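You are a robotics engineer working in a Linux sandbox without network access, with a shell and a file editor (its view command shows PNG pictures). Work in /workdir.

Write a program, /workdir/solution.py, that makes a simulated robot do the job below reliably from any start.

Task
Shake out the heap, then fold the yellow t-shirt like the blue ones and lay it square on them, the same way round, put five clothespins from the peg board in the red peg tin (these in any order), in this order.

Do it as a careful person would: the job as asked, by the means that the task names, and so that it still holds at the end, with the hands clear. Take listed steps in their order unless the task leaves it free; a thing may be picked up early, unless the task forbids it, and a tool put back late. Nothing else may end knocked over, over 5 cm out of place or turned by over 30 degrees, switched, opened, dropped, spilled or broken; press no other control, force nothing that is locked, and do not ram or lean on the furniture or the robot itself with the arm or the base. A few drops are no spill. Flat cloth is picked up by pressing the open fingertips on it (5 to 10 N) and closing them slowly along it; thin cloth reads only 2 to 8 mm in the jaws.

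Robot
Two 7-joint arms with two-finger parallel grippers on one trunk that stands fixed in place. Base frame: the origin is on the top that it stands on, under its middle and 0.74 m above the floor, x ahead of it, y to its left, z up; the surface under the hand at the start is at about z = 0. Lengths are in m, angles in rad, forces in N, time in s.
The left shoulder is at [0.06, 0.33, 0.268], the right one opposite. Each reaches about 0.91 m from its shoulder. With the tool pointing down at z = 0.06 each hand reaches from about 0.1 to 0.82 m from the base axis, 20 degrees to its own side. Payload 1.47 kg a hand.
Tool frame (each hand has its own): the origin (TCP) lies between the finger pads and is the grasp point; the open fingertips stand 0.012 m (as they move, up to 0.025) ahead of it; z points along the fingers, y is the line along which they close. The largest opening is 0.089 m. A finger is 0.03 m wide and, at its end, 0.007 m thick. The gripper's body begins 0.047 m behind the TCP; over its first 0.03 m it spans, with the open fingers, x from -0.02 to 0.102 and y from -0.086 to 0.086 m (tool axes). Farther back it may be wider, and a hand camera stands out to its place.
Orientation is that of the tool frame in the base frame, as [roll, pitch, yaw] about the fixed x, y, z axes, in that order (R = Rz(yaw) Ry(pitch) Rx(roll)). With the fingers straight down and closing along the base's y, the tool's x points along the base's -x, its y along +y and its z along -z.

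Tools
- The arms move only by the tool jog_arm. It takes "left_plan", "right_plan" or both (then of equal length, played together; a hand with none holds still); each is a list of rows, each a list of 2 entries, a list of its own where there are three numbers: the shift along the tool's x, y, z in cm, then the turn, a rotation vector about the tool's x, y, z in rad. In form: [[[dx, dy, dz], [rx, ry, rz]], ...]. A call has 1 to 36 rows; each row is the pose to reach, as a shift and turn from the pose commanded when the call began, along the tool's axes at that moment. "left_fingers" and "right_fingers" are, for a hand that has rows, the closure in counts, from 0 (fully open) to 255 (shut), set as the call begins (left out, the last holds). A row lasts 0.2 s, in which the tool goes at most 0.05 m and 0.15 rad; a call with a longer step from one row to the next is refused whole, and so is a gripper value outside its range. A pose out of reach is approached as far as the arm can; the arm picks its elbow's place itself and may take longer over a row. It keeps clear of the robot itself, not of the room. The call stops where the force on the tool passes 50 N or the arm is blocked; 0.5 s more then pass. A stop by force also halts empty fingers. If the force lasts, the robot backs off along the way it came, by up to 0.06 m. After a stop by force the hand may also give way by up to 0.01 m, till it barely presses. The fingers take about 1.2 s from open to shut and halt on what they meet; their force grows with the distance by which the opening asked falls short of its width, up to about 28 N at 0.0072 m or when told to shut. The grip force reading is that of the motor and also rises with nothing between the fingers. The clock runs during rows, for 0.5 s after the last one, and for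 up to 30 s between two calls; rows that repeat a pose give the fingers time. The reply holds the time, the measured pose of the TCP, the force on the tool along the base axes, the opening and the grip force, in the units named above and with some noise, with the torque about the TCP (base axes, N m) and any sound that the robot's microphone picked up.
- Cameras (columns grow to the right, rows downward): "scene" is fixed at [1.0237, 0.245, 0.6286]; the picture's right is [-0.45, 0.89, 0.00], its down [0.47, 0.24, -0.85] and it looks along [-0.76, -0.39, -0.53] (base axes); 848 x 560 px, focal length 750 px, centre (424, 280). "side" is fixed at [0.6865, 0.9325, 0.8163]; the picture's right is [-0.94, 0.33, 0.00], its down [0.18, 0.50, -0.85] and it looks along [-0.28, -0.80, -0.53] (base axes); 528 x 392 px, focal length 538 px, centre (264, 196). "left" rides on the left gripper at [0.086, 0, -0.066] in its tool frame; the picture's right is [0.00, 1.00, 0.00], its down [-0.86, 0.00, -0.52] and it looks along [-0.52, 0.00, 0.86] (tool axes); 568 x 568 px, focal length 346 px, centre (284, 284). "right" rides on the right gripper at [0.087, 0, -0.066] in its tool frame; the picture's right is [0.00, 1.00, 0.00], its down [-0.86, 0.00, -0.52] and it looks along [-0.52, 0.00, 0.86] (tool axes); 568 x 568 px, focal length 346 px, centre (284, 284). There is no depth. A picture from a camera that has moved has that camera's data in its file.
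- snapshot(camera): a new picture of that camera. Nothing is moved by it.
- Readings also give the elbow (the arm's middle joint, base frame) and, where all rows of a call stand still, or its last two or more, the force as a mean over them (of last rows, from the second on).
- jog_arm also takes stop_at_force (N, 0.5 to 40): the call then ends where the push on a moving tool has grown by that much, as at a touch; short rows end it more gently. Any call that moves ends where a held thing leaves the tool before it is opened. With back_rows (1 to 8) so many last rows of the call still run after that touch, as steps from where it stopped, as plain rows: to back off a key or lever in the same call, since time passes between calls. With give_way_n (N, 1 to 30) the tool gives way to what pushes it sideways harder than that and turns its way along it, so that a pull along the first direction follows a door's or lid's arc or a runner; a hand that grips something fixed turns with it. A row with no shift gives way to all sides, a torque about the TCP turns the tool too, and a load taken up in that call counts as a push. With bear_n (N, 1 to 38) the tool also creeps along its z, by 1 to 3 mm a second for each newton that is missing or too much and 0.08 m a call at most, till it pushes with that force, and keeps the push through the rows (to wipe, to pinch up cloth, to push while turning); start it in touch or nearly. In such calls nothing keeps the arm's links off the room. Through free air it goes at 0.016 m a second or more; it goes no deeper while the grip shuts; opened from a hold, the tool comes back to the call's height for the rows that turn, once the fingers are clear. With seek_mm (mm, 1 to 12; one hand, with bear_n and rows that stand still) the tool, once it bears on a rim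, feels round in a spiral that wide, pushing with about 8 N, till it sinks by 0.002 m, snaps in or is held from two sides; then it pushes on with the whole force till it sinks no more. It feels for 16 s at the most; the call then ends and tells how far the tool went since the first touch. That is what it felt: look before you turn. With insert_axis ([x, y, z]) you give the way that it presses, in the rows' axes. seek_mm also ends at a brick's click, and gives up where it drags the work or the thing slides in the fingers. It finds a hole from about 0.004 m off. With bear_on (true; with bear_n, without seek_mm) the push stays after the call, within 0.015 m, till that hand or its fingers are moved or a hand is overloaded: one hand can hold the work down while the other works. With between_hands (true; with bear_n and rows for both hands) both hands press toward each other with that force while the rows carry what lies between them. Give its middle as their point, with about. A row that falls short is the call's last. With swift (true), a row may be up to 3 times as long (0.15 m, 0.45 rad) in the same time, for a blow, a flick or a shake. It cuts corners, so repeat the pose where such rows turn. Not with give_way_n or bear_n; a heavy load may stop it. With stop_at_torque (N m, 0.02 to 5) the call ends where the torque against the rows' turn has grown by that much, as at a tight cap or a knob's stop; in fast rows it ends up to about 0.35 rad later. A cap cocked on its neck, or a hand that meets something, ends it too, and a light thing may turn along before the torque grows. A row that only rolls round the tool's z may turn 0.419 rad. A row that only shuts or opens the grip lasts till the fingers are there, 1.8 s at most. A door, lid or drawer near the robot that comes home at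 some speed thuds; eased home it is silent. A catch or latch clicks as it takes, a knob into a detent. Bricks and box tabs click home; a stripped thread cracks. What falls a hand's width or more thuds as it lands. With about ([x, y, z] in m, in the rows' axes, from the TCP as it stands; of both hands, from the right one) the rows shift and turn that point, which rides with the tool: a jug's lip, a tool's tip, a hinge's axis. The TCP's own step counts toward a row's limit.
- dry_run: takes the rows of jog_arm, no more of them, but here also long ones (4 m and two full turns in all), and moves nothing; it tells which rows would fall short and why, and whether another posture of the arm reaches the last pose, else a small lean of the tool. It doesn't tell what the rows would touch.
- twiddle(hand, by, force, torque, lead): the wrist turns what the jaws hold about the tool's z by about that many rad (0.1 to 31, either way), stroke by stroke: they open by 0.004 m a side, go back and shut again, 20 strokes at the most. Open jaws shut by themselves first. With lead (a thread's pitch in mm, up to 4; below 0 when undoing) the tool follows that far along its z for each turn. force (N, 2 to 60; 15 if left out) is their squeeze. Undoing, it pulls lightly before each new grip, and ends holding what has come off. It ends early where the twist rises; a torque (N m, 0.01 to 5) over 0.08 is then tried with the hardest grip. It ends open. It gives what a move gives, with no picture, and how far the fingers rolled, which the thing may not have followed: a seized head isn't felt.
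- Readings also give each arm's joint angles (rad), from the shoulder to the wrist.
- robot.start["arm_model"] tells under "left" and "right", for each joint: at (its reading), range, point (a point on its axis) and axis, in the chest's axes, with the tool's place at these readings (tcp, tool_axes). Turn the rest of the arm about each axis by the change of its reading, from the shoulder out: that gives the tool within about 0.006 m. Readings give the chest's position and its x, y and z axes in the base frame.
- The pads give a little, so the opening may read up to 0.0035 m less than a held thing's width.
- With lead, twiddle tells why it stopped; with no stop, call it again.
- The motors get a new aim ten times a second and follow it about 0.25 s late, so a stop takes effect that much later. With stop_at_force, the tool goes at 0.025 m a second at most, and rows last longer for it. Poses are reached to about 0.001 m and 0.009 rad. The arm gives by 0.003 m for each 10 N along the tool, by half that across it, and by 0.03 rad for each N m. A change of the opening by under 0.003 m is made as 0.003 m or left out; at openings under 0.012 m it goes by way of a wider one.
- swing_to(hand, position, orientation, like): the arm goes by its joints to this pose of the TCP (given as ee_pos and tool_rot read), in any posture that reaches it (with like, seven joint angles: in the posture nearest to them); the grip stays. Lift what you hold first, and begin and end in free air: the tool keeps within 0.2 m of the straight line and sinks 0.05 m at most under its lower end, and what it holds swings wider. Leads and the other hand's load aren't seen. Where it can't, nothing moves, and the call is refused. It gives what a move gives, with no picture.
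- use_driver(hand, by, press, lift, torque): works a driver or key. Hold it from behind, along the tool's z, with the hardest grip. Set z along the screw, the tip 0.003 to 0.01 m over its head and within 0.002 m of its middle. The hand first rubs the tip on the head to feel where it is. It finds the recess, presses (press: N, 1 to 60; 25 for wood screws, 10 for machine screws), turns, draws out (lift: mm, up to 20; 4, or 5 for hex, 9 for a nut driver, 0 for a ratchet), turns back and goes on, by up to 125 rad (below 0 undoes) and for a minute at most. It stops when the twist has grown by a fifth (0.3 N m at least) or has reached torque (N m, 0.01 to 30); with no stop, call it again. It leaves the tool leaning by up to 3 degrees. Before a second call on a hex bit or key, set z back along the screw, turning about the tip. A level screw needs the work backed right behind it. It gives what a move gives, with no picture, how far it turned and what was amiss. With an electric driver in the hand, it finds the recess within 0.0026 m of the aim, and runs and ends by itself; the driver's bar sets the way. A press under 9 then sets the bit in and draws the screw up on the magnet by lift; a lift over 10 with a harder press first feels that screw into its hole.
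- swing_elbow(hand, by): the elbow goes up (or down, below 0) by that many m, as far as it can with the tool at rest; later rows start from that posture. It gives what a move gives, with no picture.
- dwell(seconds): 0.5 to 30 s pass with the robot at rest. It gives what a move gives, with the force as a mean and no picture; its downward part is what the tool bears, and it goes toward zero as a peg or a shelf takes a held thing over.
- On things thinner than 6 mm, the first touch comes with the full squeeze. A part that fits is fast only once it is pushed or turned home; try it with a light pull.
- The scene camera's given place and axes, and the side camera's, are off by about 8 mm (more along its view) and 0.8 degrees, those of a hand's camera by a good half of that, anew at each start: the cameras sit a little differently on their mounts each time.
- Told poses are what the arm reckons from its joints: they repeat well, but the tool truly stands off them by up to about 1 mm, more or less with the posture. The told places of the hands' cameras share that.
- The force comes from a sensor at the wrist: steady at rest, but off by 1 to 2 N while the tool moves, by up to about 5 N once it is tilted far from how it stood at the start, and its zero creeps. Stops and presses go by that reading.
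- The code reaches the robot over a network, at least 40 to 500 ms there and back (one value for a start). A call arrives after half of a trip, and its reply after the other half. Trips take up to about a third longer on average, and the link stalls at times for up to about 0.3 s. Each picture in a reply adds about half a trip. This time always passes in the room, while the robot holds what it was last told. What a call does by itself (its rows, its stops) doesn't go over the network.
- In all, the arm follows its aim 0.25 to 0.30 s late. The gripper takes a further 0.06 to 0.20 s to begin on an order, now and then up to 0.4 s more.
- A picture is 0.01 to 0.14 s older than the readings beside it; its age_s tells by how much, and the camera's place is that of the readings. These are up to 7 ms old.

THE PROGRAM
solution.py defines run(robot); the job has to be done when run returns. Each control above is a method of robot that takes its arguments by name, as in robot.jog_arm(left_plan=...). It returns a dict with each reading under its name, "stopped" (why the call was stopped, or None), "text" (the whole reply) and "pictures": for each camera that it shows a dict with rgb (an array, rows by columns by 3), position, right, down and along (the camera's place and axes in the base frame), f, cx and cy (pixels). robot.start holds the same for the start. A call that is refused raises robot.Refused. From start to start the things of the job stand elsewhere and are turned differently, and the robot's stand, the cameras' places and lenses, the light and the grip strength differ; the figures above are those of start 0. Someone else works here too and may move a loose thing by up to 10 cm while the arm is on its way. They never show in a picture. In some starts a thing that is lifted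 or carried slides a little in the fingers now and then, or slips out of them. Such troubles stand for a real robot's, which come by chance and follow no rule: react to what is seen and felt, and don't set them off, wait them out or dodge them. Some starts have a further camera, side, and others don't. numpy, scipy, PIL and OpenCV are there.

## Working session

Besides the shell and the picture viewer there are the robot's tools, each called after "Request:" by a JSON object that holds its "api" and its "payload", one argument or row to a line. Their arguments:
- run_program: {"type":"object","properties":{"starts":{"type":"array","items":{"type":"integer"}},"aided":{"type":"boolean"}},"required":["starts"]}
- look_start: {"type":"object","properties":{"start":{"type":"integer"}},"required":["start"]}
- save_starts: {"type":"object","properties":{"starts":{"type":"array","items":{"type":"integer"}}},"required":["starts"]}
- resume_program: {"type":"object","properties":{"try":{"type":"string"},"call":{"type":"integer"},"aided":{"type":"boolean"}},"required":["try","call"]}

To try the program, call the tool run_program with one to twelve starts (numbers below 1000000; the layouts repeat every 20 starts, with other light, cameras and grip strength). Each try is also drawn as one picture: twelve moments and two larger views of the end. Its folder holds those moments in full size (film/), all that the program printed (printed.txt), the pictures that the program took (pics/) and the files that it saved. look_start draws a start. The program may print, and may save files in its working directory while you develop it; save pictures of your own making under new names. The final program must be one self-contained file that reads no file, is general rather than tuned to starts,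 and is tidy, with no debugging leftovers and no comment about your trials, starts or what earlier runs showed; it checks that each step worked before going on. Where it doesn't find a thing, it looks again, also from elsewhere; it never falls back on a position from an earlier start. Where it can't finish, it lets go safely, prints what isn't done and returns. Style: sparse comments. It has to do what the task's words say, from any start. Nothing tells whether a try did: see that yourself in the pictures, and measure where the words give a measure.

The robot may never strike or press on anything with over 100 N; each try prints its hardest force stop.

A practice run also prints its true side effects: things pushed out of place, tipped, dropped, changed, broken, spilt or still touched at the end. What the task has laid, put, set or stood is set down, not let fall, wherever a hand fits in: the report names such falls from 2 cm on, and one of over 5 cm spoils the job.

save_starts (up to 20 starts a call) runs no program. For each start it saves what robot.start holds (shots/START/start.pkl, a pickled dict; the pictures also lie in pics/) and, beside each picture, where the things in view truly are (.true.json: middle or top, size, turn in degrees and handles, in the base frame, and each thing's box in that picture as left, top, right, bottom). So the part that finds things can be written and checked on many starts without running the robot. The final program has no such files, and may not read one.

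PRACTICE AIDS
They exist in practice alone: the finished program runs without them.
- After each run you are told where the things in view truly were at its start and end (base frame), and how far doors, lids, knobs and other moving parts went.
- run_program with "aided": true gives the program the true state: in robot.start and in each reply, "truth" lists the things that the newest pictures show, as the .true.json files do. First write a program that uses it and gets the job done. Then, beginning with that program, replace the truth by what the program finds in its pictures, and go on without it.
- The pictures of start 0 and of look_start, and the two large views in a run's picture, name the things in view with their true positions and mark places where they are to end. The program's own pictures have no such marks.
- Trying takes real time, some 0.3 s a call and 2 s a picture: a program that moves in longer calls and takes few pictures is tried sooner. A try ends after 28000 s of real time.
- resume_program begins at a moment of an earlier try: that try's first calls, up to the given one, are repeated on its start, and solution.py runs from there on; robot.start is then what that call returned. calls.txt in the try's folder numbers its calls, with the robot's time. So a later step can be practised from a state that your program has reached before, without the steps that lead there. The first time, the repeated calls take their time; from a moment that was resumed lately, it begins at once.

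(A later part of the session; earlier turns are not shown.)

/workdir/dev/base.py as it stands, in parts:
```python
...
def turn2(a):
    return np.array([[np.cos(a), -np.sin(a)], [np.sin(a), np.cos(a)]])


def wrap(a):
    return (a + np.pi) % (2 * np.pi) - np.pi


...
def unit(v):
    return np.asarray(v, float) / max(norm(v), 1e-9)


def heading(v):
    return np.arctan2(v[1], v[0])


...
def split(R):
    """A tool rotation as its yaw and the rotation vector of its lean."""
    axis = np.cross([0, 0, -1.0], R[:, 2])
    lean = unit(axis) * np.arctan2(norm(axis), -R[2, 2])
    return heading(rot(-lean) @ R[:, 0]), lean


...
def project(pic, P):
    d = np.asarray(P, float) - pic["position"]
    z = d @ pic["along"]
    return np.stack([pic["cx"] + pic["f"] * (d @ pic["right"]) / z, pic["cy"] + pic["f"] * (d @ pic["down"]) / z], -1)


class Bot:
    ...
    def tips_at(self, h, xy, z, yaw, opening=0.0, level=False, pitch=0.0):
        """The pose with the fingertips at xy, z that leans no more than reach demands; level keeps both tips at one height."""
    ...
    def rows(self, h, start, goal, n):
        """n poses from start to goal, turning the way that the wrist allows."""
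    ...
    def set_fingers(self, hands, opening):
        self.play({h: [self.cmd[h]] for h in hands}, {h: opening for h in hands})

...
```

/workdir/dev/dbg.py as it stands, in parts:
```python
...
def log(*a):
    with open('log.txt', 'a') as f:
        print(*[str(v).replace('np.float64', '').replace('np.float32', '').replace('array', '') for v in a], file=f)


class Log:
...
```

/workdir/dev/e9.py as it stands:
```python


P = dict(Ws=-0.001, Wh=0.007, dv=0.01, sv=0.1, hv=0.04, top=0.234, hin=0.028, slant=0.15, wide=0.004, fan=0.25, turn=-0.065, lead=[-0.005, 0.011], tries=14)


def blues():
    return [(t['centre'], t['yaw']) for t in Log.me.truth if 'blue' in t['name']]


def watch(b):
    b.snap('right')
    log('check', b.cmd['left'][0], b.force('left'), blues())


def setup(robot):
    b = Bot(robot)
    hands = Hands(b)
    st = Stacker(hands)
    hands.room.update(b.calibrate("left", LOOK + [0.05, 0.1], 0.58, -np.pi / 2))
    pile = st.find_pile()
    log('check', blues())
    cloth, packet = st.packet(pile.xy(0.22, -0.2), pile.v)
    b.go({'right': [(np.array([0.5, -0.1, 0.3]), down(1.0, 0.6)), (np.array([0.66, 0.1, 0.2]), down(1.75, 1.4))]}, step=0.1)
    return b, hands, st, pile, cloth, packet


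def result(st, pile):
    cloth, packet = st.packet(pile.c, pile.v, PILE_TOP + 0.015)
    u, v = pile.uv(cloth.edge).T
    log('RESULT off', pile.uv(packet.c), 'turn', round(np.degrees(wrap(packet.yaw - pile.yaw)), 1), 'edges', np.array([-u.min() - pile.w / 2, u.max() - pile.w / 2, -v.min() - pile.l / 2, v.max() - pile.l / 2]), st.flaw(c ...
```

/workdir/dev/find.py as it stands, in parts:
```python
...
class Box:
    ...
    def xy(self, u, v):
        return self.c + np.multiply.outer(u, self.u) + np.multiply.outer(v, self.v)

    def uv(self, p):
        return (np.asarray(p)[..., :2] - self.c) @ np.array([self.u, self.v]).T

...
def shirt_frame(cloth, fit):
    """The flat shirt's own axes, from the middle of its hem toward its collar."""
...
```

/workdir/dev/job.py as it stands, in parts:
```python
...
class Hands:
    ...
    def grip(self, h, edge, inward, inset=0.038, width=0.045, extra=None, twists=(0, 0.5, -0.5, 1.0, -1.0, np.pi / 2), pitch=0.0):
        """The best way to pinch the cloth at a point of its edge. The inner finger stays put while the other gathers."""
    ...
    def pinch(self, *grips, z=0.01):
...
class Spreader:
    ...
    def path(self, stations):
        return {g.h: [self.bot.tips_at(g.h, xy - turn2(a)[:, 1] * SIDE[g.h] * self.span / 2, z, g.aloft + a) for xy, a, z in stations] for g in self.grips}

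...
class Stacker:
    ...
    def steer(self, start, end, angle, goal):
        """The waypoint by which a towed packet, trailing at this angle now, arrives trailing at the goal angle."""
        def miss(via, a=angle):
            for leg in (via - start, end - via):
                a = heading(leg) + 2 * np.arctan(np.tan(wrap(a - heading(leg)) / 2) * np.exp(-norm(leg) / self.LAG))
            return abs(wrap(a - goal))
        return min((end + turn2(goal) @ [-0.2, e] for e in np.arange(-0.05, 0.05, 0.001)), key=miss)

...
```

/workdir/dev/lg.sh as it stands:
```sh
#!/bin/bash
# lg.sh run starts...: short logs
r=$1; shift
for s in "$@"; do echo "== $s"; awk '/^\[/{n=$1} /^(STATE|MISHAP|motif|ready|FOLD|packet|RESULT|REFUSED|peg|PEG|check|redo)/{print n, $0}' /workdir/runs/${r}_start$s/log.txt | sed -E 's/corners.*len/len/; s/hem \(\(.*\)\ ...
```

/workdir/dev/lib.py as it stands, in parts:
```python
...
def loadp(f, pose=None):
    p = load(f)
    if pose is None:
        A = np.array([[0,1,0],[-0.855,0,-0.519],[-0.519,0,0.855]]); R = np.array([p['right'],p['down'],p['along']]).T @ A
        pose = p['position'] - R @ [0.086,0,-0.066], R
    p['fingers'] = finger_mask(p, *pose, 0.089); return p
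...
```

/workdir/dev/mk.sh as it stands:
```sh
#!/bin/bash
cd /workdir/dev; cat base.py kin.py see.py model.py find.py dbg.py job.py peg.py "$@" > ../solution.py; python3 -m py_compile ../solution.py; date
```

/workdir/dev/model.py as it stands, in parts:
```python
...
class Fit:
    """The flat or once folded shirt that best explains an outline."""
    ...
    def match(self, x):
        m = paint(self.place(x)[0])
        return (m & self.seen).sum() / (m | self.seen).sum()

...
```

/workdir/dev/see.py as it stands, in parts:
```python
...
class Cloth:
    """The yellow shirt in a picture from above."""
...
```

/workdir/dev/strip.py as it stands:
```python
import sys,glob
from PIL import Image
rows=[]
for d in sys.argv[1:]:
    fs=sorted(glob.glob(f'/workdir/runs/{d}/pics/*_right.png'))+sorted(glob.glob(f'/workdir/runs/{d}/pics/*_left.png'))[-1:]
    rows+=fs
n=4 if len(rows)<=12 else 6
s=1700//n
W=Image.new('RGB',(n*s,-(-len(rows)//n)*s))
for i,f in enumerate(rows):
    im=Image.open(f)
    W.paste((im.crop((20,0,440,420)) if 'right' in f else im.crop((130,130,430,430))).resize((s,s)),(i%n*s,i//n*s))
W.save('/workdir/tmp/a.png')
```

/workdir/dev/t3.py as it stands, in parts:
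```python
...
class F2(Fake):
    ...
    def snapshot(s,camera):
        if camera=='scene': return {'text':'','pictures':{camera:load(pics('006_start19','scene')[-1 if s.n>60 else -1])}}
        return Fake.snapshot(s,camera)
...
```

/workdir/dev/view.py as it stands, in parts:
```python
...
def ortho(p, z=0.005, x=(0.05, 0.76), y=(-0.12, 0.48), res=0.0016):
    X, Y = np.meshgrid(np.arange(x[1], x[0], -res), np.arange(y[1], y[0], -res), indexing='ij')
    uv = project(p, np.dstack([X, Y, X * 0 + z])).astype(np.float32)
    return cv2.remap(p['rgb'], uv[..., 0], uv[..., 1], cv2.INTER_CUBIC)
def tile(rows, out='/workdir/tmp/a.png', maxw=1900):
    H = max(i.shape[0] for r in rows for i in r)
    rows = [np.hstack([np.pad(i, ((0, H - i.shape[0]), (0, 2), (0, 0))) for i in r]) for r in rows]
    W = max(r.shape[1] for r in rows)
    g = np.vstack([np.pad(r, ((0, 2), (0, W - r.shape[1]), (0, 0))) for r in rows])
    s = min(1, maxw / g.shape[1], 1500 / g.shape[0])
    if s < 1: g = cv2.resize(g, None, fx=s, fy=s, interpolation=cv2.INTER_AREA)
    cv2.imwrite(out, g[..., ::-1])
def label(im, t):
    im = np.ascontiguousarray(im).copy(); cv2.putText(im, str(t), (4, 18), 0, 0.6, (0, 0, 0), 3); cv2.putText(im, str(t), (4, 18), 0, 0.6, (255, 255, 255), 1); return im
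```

View /workdir/tmp/a.png

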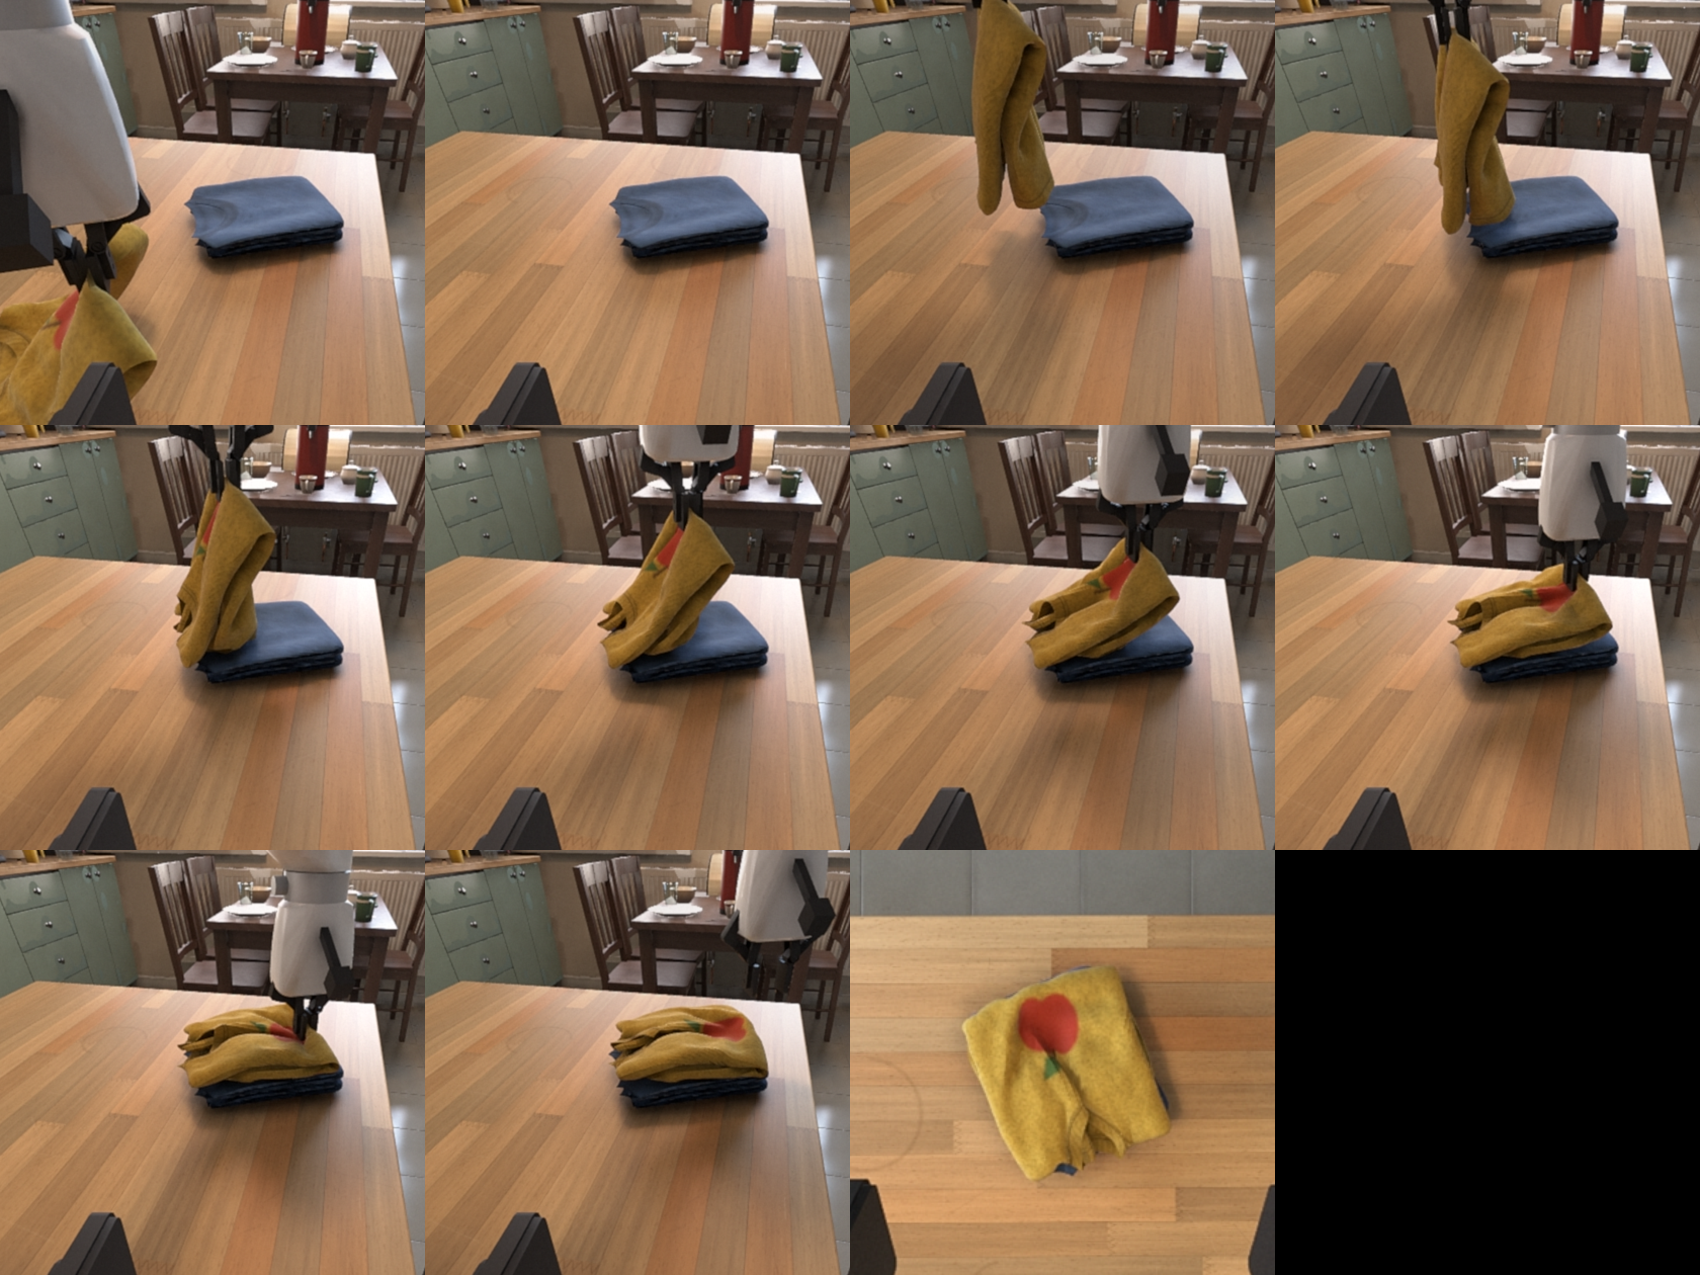

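```bash
cd /workdir/dev; grep -o "^\[[0-9]*\] [a-z_]* real=[0-9]*" ../runs/025_start6/log.txt | tr '\n' ' '; echo; grep -o "^\[[0-9]*\] [a-z_]* real=[0-9]*" ../runs/024_start6/log.txt | tail -1; ls -la --time-style=full-iso ../runs/025_start6 | head; nproc; uptime
cat > x3.py <<'EOF'
def tow(st, cloth, packet, pile, high, step):
    b, hands, h = st.bot, st.hands, 'left'
    corner = cloth.edge[np.argmax(cloth.edge @ (packet.v - packet.u))]
    inward = unit(packet.c - corner)
    g = hands.grip(h, corner, inward, inset=0.045, width=0.06, twists=(0,))
    hands.pinch(g, z=0.02)
    turn = wrap(pile.yaw - packet.yaw) - 0.02
    ahead = turn2(turn) @ -inward
    end = pile.xy(*packet.uv(g.at) + [0, 0.008])
    via = st.steer(g.at, end, heading(-inward), heading(ahead))
    go = lambda stations: b.go({h: [b.tips_at(h, xy, z, g.yaw + turn * t, level=True) for xy, z, t in stations]}, step=step)
    go(((g.at + 0.012 * unit(via - g.at), 0.035, 0), (g.at + 0.04 * unit(via - g.at), 0.066, 0.1), (via, 0.08, 0.5), (via * 0.5 + end * 0.5, high, 0.75), (end - 0.025 * ahead, high, 1), (end - 0.01 * ahead, 0.085, 1), (end, 0.056, 1)))
    watch(b)
    b.set_fingers([h], 0.04)
    b.go({h: [b.tips_at(h, end + s * ahead, z, g.yaw + turn, 0.04, True) for s, z in ((0.04, 0.062), (0.05, 0.12))]}, step=0.03)
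    watch(b)


def run(robot):
    robot = Log(robot)
    b, hands, st, pile, cloth, packet = setup(robot)
    tow(st, cloth, packet, pile, 0.125, 0.025)
    result(st, pile)
EOF
./mk.sh e9.py x3.py
```

```text
[1] jog_arm real=4 [2] snapshot real=6 [3] jog_arm real=9 [4] snapshot real=11 [5] jog_arm real=13 [6] snapshot real=15 [7] jog_arm real=18 [8] snapshot real=20 [9] jog_arm real=24 [10] snapshot real=25 [11] jog_arm real=28 [12] jog_arm real=33 [13] jog_arm real=36 [14] jog_arm real=45 [15] jog_arm real=55 [16] jog_arm real=74 [17] jog_arm real=89 [18] snapshot real=93 [19] jog_arm real=113 [20] snapshot real=116 [21] jog_arm real=135 [22] snapshot real=140 [23] jog_arm real=149 [24] snapshot real=153 [25] jog_arm real=166 [26] snapshot real=169 [27] jog_arm real=181 [28] snapshot real=185 [29] jog_arm real=199 [30] snapshot real=202 [31] jog_arm real=212 [32] snapshot real=216 [33] jog_arm real=226 [34] snapshot real=230 [35] jog_arm real=242 [36] jog_arm real=253 [37] snapshot real=257 [38] jog_arm real=262 [39] snapshot real=264 [40] swing_to real=269 
[38] snapshot real=240
total 1248
drwxr-xr-x   4 agent agent    4096 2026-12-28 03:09:45.507917017 +0000 .
drwxr-xr-x 109 agent agent    4096 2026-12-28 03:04:32.075902033 +0000 ..
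-rw-r--r--   1 agent agent    3601 1970-01-01 00:00:00.000000000 +0000 calls.txt
drwxr-xr-x   2 agent agent    4096 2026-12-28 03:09:45.499917017 +0000 film
-rw-r--r--   1 agent agent 1177700 1970-01-01 00:00:00.000000000 +0000 film.png
-rw-r--r--   1 agent agent    7647 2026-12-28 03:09:03.321605393 +0000 log.txt
drwxr-xr-x   2 agent agent    4096 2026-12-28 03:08:58.580298548 +0000 pics
-rw-r--r--   1 agent agent       0 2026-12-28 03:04:32.581641469 +0000 printed.txt
-rw-r--r--   1 agent agent   69230 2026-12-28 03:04:32.083428127 +0000 solution.py
2
 03:11:19 up  8:32,  0 users,  load average: 0.00, 0.00, 0.00
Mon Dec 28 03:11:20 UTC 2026
```

Request:
{"api": "resume_program", "payload": {
  "try": "023_start6",
  "call": 146,
  "aided": true
}}

```text
start 6: the program ran to its end; ended at 362 s after 23 calls; force stops 0; side effects: none; picture: runs/026_start6/film.png
truly, at the start (base frame, m): yellow t-shirt middle [0.549, 0.137, 0.032], its own corners (two of the hem, then the upper outer ends) [[0.545, 0.216, 0.001], [0.553, 0.144, 0.001], [0.451, 0.087, 0.001], [0.626, 0.192, 0.001]], the middle of its top edge [0.526, 0.052, 0.006], 21% lying open; clothespin middle [0.624, -0.168, 0.016], turned -172.0 degrees; peg tin top [0.349, -0.115, 0.004], turned 77.0 degrees; clothespin middle [0.662, -0.352, 0.016], turned 16.0 degrees; clothespin middle [0.646, -0.308, 0.016], turned 9.0 degrees; clothespin middle [0.642, -0.26, 0.016], turned -167.0 degrees; clothespin middle [0.628, -0.215, 0.016], turned 14.0 degrees; washing tub middle [0.385, -0.32, 0.035], turned 2.0 degrees; red peg tin middle [0.349, -0.115, 0.025], turned 77.0 degrees; peg board middle [0.64, -0.261, 0.004], turned 12.0 degrees
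truly, at the end (base frame, m): yellow t-shirt middle [0.587, 0.529, 0.053], its own corners (two of the hem, then the upper outer ends) [[0.519, 0.45, 0.052], [0.489, 0.524, 0.051], [0.581, 0.561, 0.054], [0.588, 0.483, 0.058]], the middle of its top edge [0.486, 0.492, 0.046], 29% lying open; clothespin middle [0.624, -0.168, 0.016], turned -172.0 degrees; peg tin top [0.349, -0.115, 0.004], turned 77.0 degrees; clothespin middle [0.662, -0.352, 0.016], turned 16.0 degrees; clothespin middle [0.646, -0.308, 0.016], turned 9.0 degrees; clothespin middle [0.642, -0.26, 0.016], turned -167.0 degrees; clothespin middle [0.628, -0.215, 0.016], turned 14.0 degrees; washing tub middle [0.385, -0.32, 0.035], turned 2.0 degrees; red peg tin middle [0.349, -0.115, 0.025], turned 77.0 degrees
```

```bash
cd /workdir/dev; W=220 ./lg.sh 026 6 | tail -40; grep -o "^\[[0-9]*\] [a-z_]* real=[0-9]*" ../runs/026_start6/log.txt | tail -1; python3 strip.py 026_start6
```

```text
== 6
[8] check [([0.571, 0.527, 0.031], 116.0)]
[10] packet [0.458 0.228] 26.5 size 0.196 0.21 outer 0.204 0.222 fill 0.951 out 0.011 motif 0.0039 [0.004 0.048] 
[18] check [0.615 0.614 0.077] [-0.2 -1.1  2.9] [([0.572, 0.527, 0.031], 116.0), ([0.569, 0.537, 0.01], 113.0)]
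[21] check [0.636 0.658 0.142] [ 0.   0.3 -0.6] [([0.572, 0.527, 0.031], 116.0), ([0.569, 0.537, 0.01], 113.0)]
[23] packet [0.582 0.525] 27.0 size 0.195 0.209 outer 0.199 0.22 fill 0.955 out 0.009 motif 0.004 [-0.005  0.055] 
[23] RESULT off [0.007 0.006] turn 1.5 edges [ 0.001  0.018 -0.002  0.001] None []
[23] snapshot real=196
```

View /workdir/tmp/a.png

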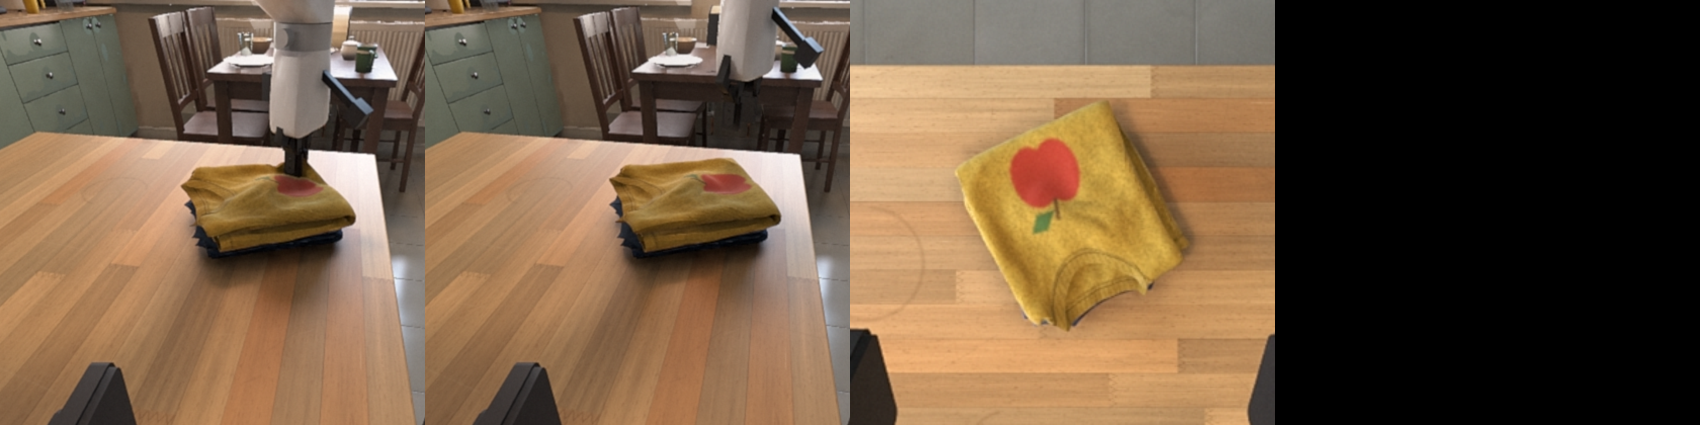

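```bash
cd /workdir/runs; for d in 023_start*; do echo "== $d"; awk '/^\[/{n=$1} /^(ready|side|strip|half|packet|MISHAP|redo)/{print n, $0}' $d/log.txt | sed -E 's/outer.*fill/fill/; s/\(\(//g; s/\)\)//g; s/[()]//g; s/0\./\./g' | awk '/packet/{if(p)next; p=1} /ready/{p=0} /fell short/{if(f++)next} {print}' | cut -c1-190; done
```

```text
== 023_start0
[107] MISHAP a move fell short
[120] redo the shirt could not be spread out
[149] redo the shirt could not be spread out
== 023_start1
[88] ready sleeves .202 length .436 width .316 reach .669
[88] side -1 False -.157 .042
[97] side -1 False -.097 .044
[97] side -1 True -.195 .322
[106] side -1 True -.092 .399
[106] side 1 False .16 .037
[115] side 1 False .096 .037
[115] side 1 True .24 .285
[124] side 1 True .1 .393
[124] strip [-.095, .097, -.096, .093, -.101, .091, -.1, .09, -.099, .093, -.099, .092, -.096, .089, -.095, .094, -.094, .095] 
[124] half .074 collar .348 hem -.088 shoulders [.341, .338]
[136] packet [.312 .178] -2.1 size .203 .212 fill .955 out .006 motif .0039 [.007 .053] 
== 023_start2
[70] MISHAP a move fell short
[89] redo the shirt could not be spread out
[118] redo the shirt could not be spread out
== 023_start3
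[69] MISHAP a move fell short
[88] redo the shirt could not be spread out
[117] redo the shirt could not be spread out
== 023_start4
[82] ready sleeves .187 length .447 width .305 reach .631
[82] side -1 False -.151 .044
[91] side -1 False -.093 .044
[91] side -1 True -.218 .3
[100] side -1 True -.108 .358
[100] side 1 False .159 .037
[109] side 1 False .107 .039
[109] side 1 True .184 .347
[119] side 1 True .086 .407
[119] strip [-.076, .096, -.078, .096, -.079, .097, -.089, .097, -.091, .094, -.098, .093, -.1, .09, -.104, .089, -.108, .088] 
[119] half .074 collar .361 hem -.084 shoulders [.337, .352]
[131] packet [.343 .171] -18.9 size .231 .209 fill .947 out .004 motif .0042 [-.002  .069] 
[131] redo the folded shirt has not the size of the blue ones
[238] ready sleeves .204 length .442 width .323 reach .645
[238] side -1 False -.163 .042
[247] side -1 False -.101 .043
[247] side -1 True -.215 .302
[256] side -1 True -.091 .375
[256] side 1 False .165 .039
[265] side 1 False .097 .041
[265] side 1 True .208 .279
[274] side 1 True .104 .335
[274] strip [-.098, .095, -.099, .098, -.098, .101, -.098, .108, -.098, .11, -.099, .109, -.098, .109, -.097, .106, -.093, .103] 
[274] half .074 collar .355 hem -.086 shoulders [.349, .339]
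[286] packet [.334 .199] -19.7 size .224 .208 fill .944 out .008 motif .0044 [-.002  .061] 
[286] redo the folded shirt has not the size of the blue ones
== 023_start5
[106] ready sleeves .186 length .431 width .318 reach .708
[106] side -1 False -.16 .044
[116] side -1 False -.087 .042
[116] side -1 True -.184 .329
[125] side -1 True -.079 .413
[125] side 1 False .163 .037
[134] side 1 False .094 .038
[134] side 1 True .236 .284
[143] side 1 True .098 .39
[143] strip [-.085, .093, -.093, .095, -.095, .096, -.092, .097, -.094, .097, -.096, .096, -.093, .095, -.09, .093, -.09, .097] 
[143] half .074 collar .346 hem -.093 shoulders [.338, .335]
[155] packet [.315 .238] -1.7 size .2 .211 fill .955 out .011 motif .0041 [.008 .056] 
== 023_start6
[86] ready sleeves .19 length .417 width .319 reach .68
[86] side -1 False -.154 .044
[95] side -1 False -.091 .043
[95] side -1 True -.182 .316
[104] side -1 True -.089 .329
[104] side 1 False .161 .037
[113] side 1 False .095 .037
[113] side 1 True .204 .284
[122] side 1 True .077 .367
[122] strip [-.092, .096, -.101, .093, -.108, .088, -.108, .086, -.107, .083, -.109, .08, -.107, .077, -.105, .078, -.103, .078] 
[122] half .074 collar .331 hem -.097 shoulders [.325, .323]
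[134] packet [.295 .199] 2.2 size .197 .21 fill .948 out .011 motif .004 [.004 .047] 
== 023_start7
[96] ready sleeves .187 length .426 width .291 reach .674
[96] side -1 False -.154 .038
[106] side -1 False -.094 .044
[106] side -1 True -.242 .295
[115] side -1 True -.048 .405
[115] side 1 False .141 .043
[124] side 1 False .119 .041
[124] side 1 True .186 .281
[133] side 1 True .106 .371
[133] strip [-.106, .078, -.153, .082, -.138, .088, -.109, .09, -.066, .093, -.051, .096, -.051, .097, -.048, .103, -.046, .106] 
[133] half .06 collar .351 hem -.072 shoulders [.327, .339]
[145] packet [.371 .183] -24.6 size .233 .201 fill .883 out .011 motif .0041 [-.013  .057] 
[145] redo the folded shirt has not the size of the blue ones
[231] ready sleeves .198 length .443 width .311 reach .674
[231] side -1 False -.162 .037
[240] side -1 False -.101 .043
[240] side -1 True -.198 .344
[249] side -1 True -.097 .378
[249] side 1 False .153 .043
[258] side 1 False .094 .044
[258] side 1 True .199 .278
[267] side 1 True .104 .399
[267] strip [-.101, .09, -.102, .095, -.109, .099, -.107, .099, -.106, .099, -.108, .095, -.103, .093, -.1, .098, -.098, .101] 
[267] half .074 collar .357 hem -.087 shoulders [.345, .337]
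[279] packet [.385 .183] -19.4 size .23 .207 fill .929 out .008 motif .0036 [-.011  .069] 
[279] redo the folded shirt has not the size of the blue ones
== 023_start8
[79] ready sleeves .193 length .435 width .31 reach .672
[79] side -1 False -.162 .043
[88] side -1 False -.087 .042
[88] side -1 True -.18 .333
[97] side -1 True -.105 .258
[97] side 1 False .152 .036
[106] side 1 False .09 .043
[106] side 1 True .207 .296
[115] side 1 True .089 .392
[115] strip [-.086, .081, -.094, .085, -.098, .086, -.103, .087, -.109, .09, -.109, .093, -.104, .085, -.1, .085, -.098, .089] 
[115] half .074 collar .352 hem -.09 shoulders [.329, .331]
[127] packet [.313 .176] -7.3 size .219 .209 fill .916 out .008 motif .0037 [.01  .063] 
[127] redo the folded shirt has not the size of the blue ones
[250] ready sleeves .2 length .406 width .312 reach .654
[250] side -1 False -.156 .043
[259] side -1 False -.093 .04
[259] side -1 True -.199 .29
[268] side -1 True -.093 .381
[268] side 1 False .157 .039
[277] side 1 False .084 .039
[277] side 1 True .204 .28
[286] side 1 True .096 .339
[286] strip [-.079, .085, -.08, .091, -.081, .094, -.085, .094, -.088, .091, -.09, .095, -.089, .097, -.092, .099, -.091, .095] 
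[286] half .074 collar .321 hem -.096 shoulders [.314, .301]
[298] packet [.297 .162] -3.5 size .204 .202 fill .951 out .004 motif .0037 [-.012  .055] 
== 023_start9
[99] MISHAP a move fell short
[192] ready sleeves .188 length .434 width .311 reach .661
[192] side -1 False -.159 .039
[201] side -1 False -.1 .037
[201] side -1 True -.212 .307
[211] side -1 True -.096 .399
[211] side 1 False .155 .041
[221] side 1 False .098 .041
[221] side 1 True .177 .254
[231] side 1 True .108 .313
[231] strip [-.103, .076, -.101, .083, -.101, .087, -.1, .092, -.097, .094, -.098, .094, -.097, .091, -.1, .108, -.101, .095] 
[231] half .074 collar .348 hem -.087 shoulders [.338, .331]
[243] packet [.327 .196] -9.9 size .231 .208 fill .919 out .005 motif .0026 [.004 .056] 
[243] redo the folded shirt has not the size of the blue ones
[360] ready sleeves .163 length .439 width .315 reach .648
[365] MISHAP stopped in row 3 left hand: the force on the tool passed its limit at 50 N the readings are from after the stop; the commanded pose is now the measured one
[369] ready sleeves .163 length .434 width .318 reach .645
[384] ready sleeves .217 length .435 width .32 reach .662
[384] side -1 False -.158 .041
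[393] side -1 False -.093 .044
[393] side -1 True -.225 .288
[402] side -1 True -.076 .409
[402] side 1 False .165 .038
[411] side 1 False .106 .038
[411] side 1 True .217 .273
[420] side 1 True .11 .398
[420] strip [-.065, .1, -.071, .102, -.08, .1, -.083, .102, -.08, .102, -.08, .102, -.077, .1, -.078, .107, -.076, .106] 
[420] half .074 collar .347 hem -.087 shoulders [.337, .334]
[426] MISHAP the pinch caught no cloth
[430] strip [-.066, .101, -.073, .102, -.08, .101, -.082, .105, -.081, .106, -.081, .105, -.078, .103, -.079, .109, -.077, .106] 
[430] half .074 collar .341 hem -.087 shoulders [.328, .328]
[436] MISHAP the pinch caught no cloth
[440] strip [-.065, .101, -.077, .102, -.08, .102, -.08, .105, -.081, .106, -.081, .104, -.079, .103, -.079, .107, -.074, .105] 
[440] half .074 collar .337 hem -.087 shoulders [.322, .324]
[446] MISHAP the pinch caught no cloth
[450] redo the pinch caught no cloth
```

```bash
cd /workdir/dev; cat lib.py; cat > hf.py <<'EOF'
# hf.py run starts: flat shirt, strip and packet of every folding
exec(open('/workdir/dev/lib.py').read())
import re
pre=sys.argv[1]; rows=[]; R=int(os.environ.get('R',300))
for s in sys.argv[2:]:
    d=f'/workdir/runs/{pre}_start{s}'
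    fs=sorted(glob.glob(d+'/pics/*_left.png')); k=-1; ims=[]; ready=None; first=False
    for l in open(d+'/log.txt'):
        if re.match(r'\[\d+\] snapshot.*camera=left',l): k+=1
        tag=l.split(' ')[0].strip()
        if tag=='ready': ready=k
        if tag=='FOLD': ims=[ready]; first=True
        if tag=='strip' and len(ims)==1: ims.append(k)
        if tag=='packet' and first:
            first=False; ims.append(k); row=[]
            for j,r,z in zip(ims,(0.27,0.24,0.16),(0.004,0.006,0.018)):
                p=loadp(fs[j]); m=Cloth(p,z).centre
                row.append(label(ortho(p,z,x=(m[0]-r,m[0]+r),y=(m[1]-r,m[1]+r),res=2*r/R),s+' '+os.path.basename(fs[j])[:3]))
            rows.append(row)
tile([sum(rows[i:i+2],[]) for i in range(0,len(rows),2)])
EOF
python3 hf.py 023 1 4 5 6 7 8 9
```

```text
exec(open('/workdir/dev/view.py').read())
for _f in ('kin','see','model','find','layouts'): exec(open(f'/workdir/dev/{_f}.py').read())
np.set_printoptions(precision=3, suppress=True, linewidth=200)
def loadp(f, pose=None):
    p = load(f)
    if pose is None:
        A = np.array([[0,1,0],[-0.855,0,-0.519],[-0.519,0,0.855]]); R = np.array([p['right'],p['down'],p['along']]).T @ A
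        pose = p['position'] - R @ [0.086,0,-0.066], R
    p['fingers'] = finger_mask(p, *pose, 0.089); return p
def pv(im): return np.ascontiguousarray(im[::-1, ::-1])
def px(p): return np.rint(cell(p)[...,::-1]).astype(np.int32)
def drawbox(im,B,col=(255,0,255)): cv2.polylines(im,[px(B.xy(np.array([1,1,-1,-1])*B.w/2,np.array([1,-1,-1,1])*B.l/2))],True,col,1)
```

View /workdir/tmp/a.png

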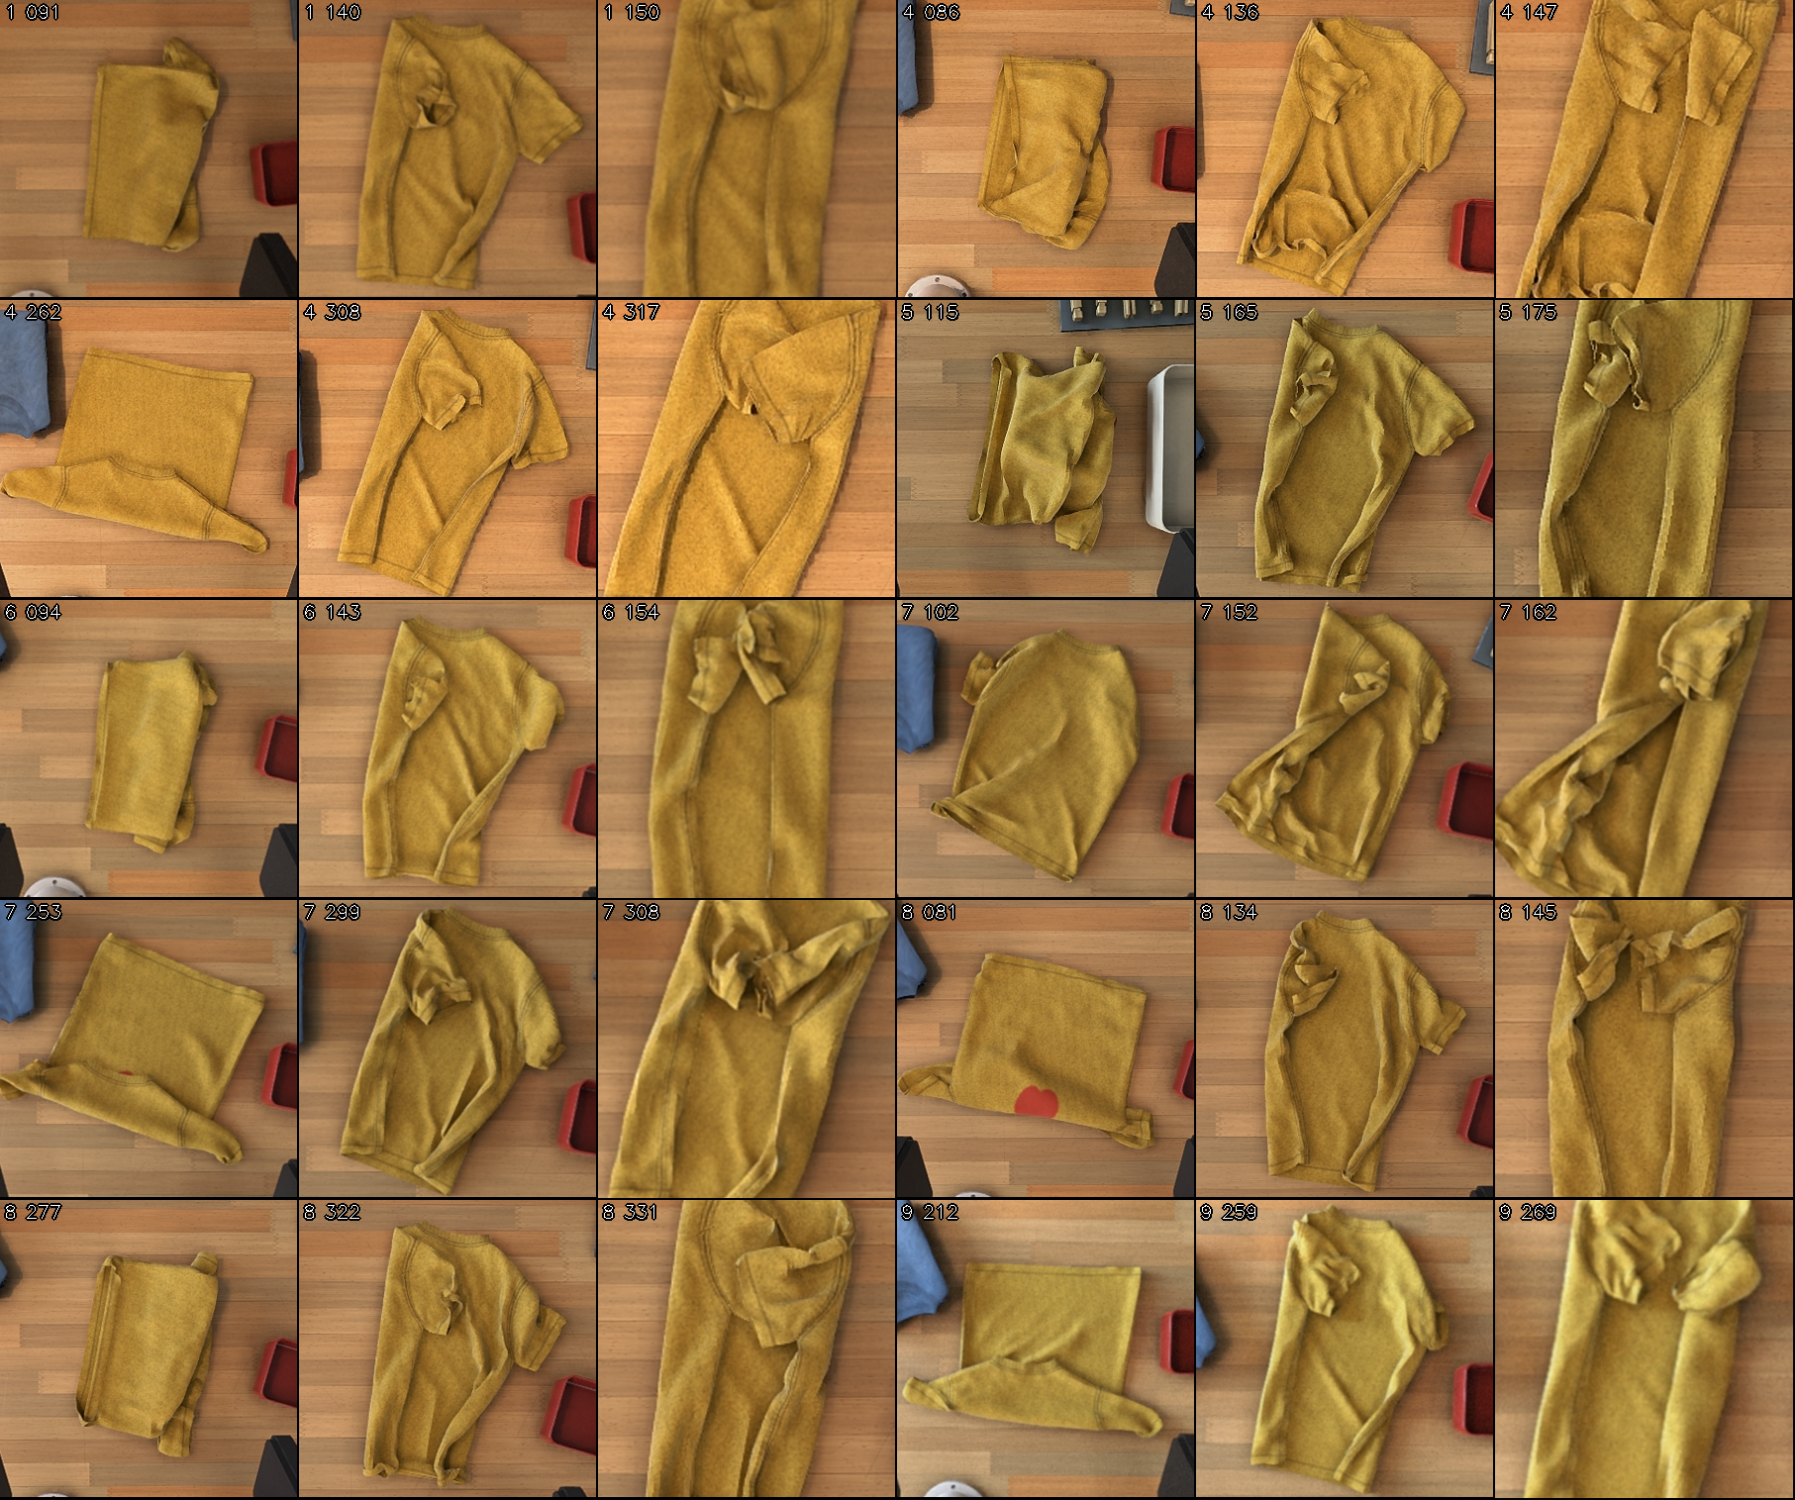

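```bash
cd /workdir/dev; sed -i 's/k=-1; ims/k=0; ims/' hf.py; python3 hf.py 023 1 4 5 6 7 8 9
```

```text
(no output)
```

View /workdir/tmp/a.png

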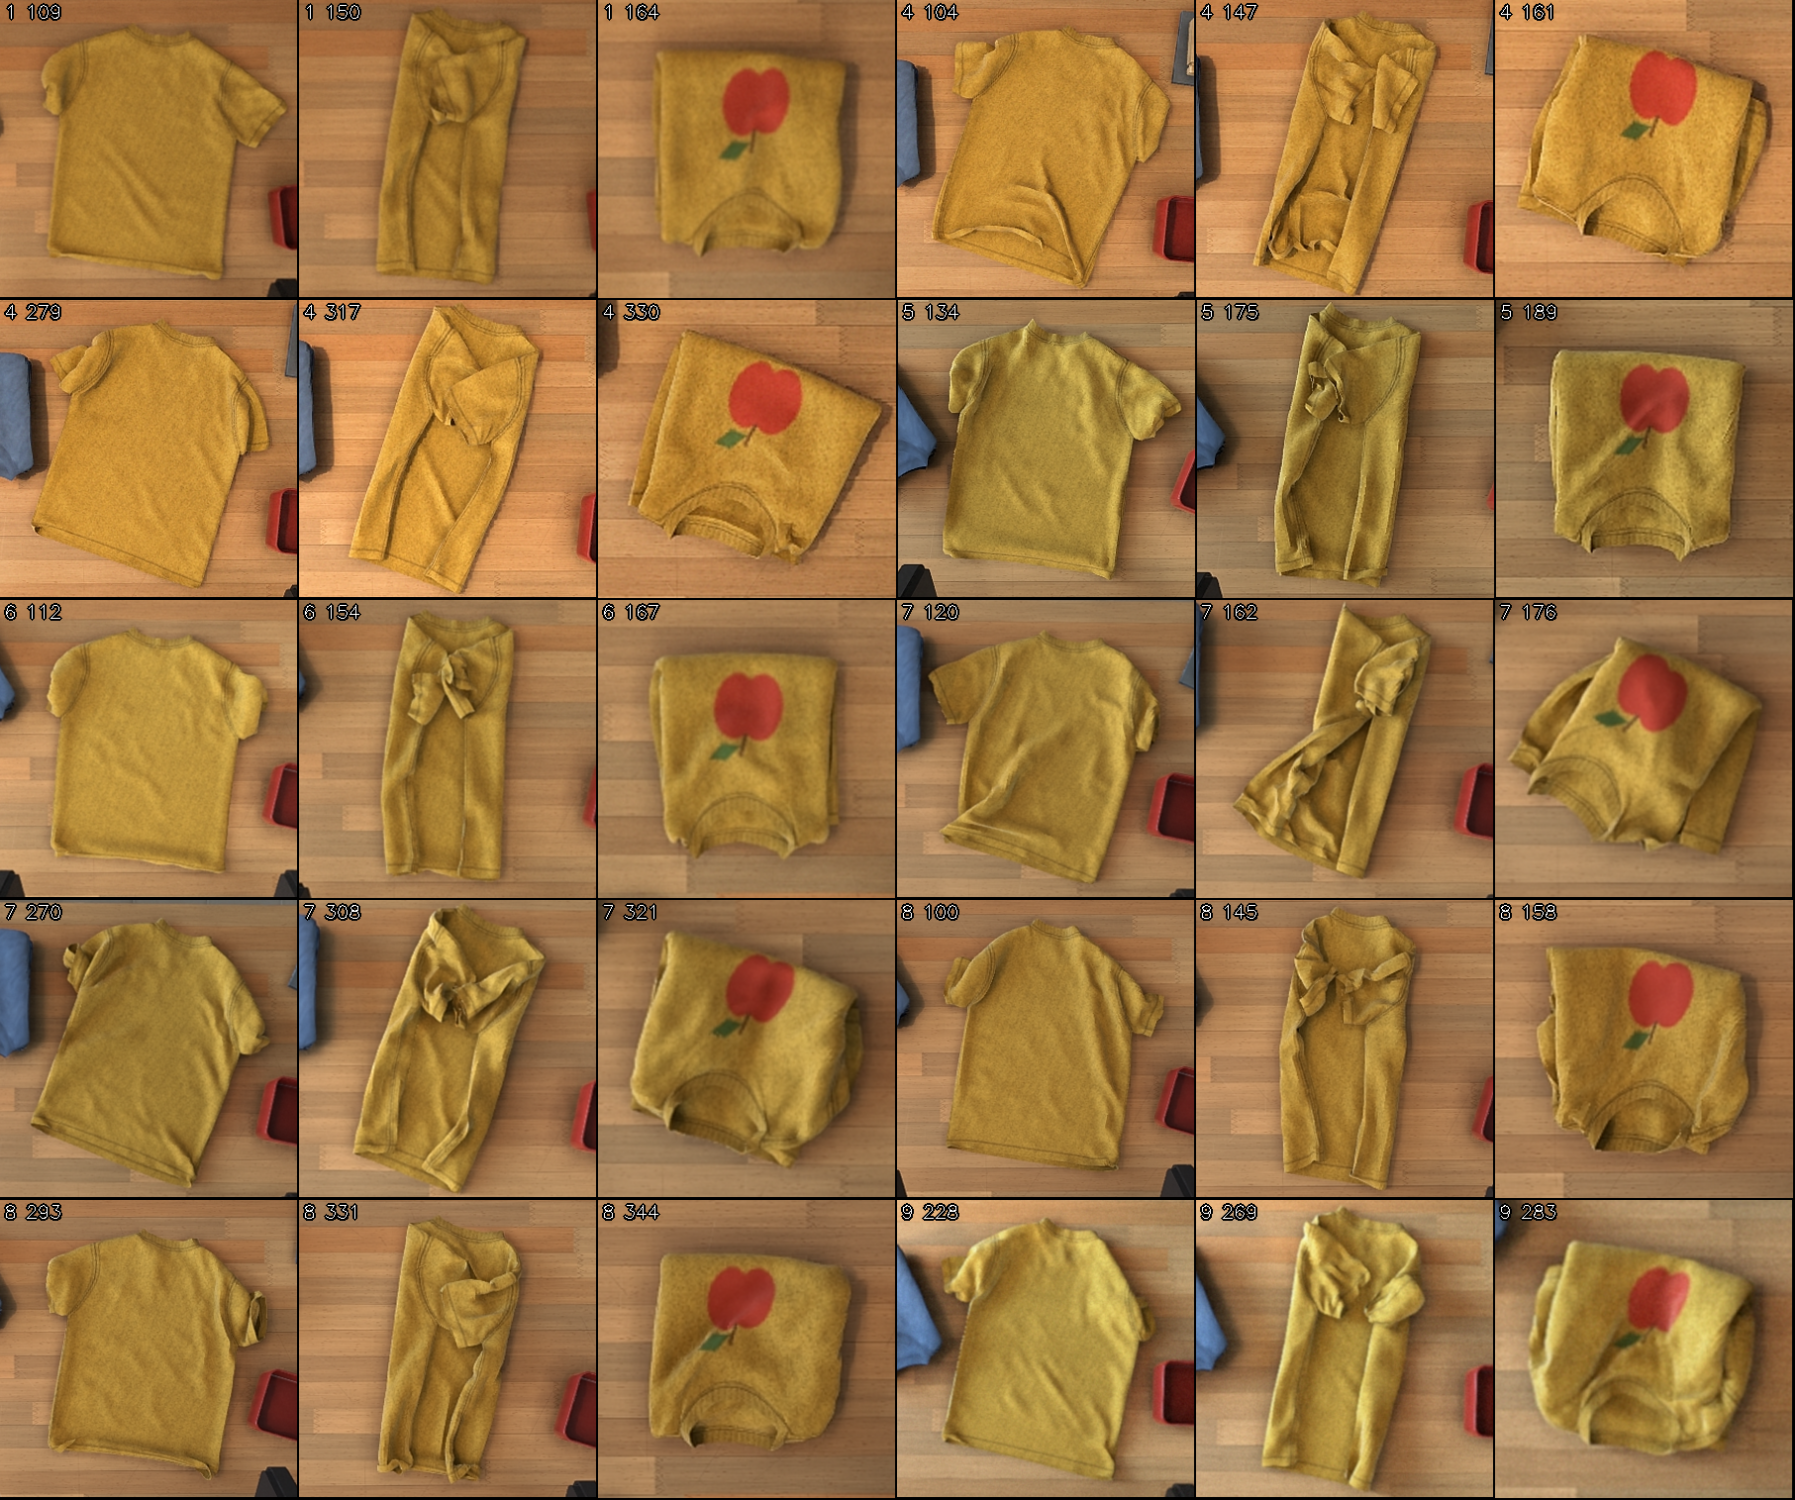

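```bash
cd /workdir/dev; cat > sl.py <<'EOF'
# sl.py run starts: both sleeves of every flat shirt, in the shirt's axes
exec(open('/workdir/dev/lib.py').read())
import re
def rect(p,F,u,v,res,z=0.004):
    V,U=np.meshgrid(np.arange(v[1],v[0],-res),np.arange(u[0],u[1],res),indexing='ij')
    x,y=project(p,np.dstack([F.xy(U,V),0*U+z])).astype(np.float32).transpose(2,0,1)
    return cv2.remap(p['rgb'],x,y,cv2.INTER_CUBIC)
if __name__=='__main__':
  pre=sys.argv[1]; ims=[]
  for s in sys.argv[2:]:
    d=f'/workdir/runs/{pre}_start{s}'
    fs=sorted(glob.glob(d+'/pics/*_left.png')); k=0; n=0
    for l in open(d+'/log.txt'):
        m=re.match(r'\[(\d+)\]',l)
        if m: n=m.group(1)
        if re.match(r'\[\d+\] snapshot.*camera=left',l): k+=1
        if l.startswith('ready'):
            p=loadp(fs[k]); c=Cloth(p); F=shirt_frame(c,Fit(c,True))
            im=rect(p,F,(-0.27,0.27),(0.2,0.46),0.0009)
            ims.append(label(im,f'{s} @{n}'))
  tile([ims[i:i+3] for i in range(0,len(ims),3)])
EOF
python3 sl.py 023 1 4 5 6 7 8 9; grep -h -A1 "^packet" ../runs/023_start{1,4,5,6,7,8,9}/log.txt | grep -o "top=[0-9.]*" | tr '\n' ' '
```

```text
top=0.045 top=0.041 top=0.07 top=0.046 top=0.037 top=0.037 top=0.037 top=0.078 top=0.04 top=0.039 top=0.072 top=0.044 top=0.054 top=0.05 top=0.046 top=0.042 top=0.073 top=0.06 
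```

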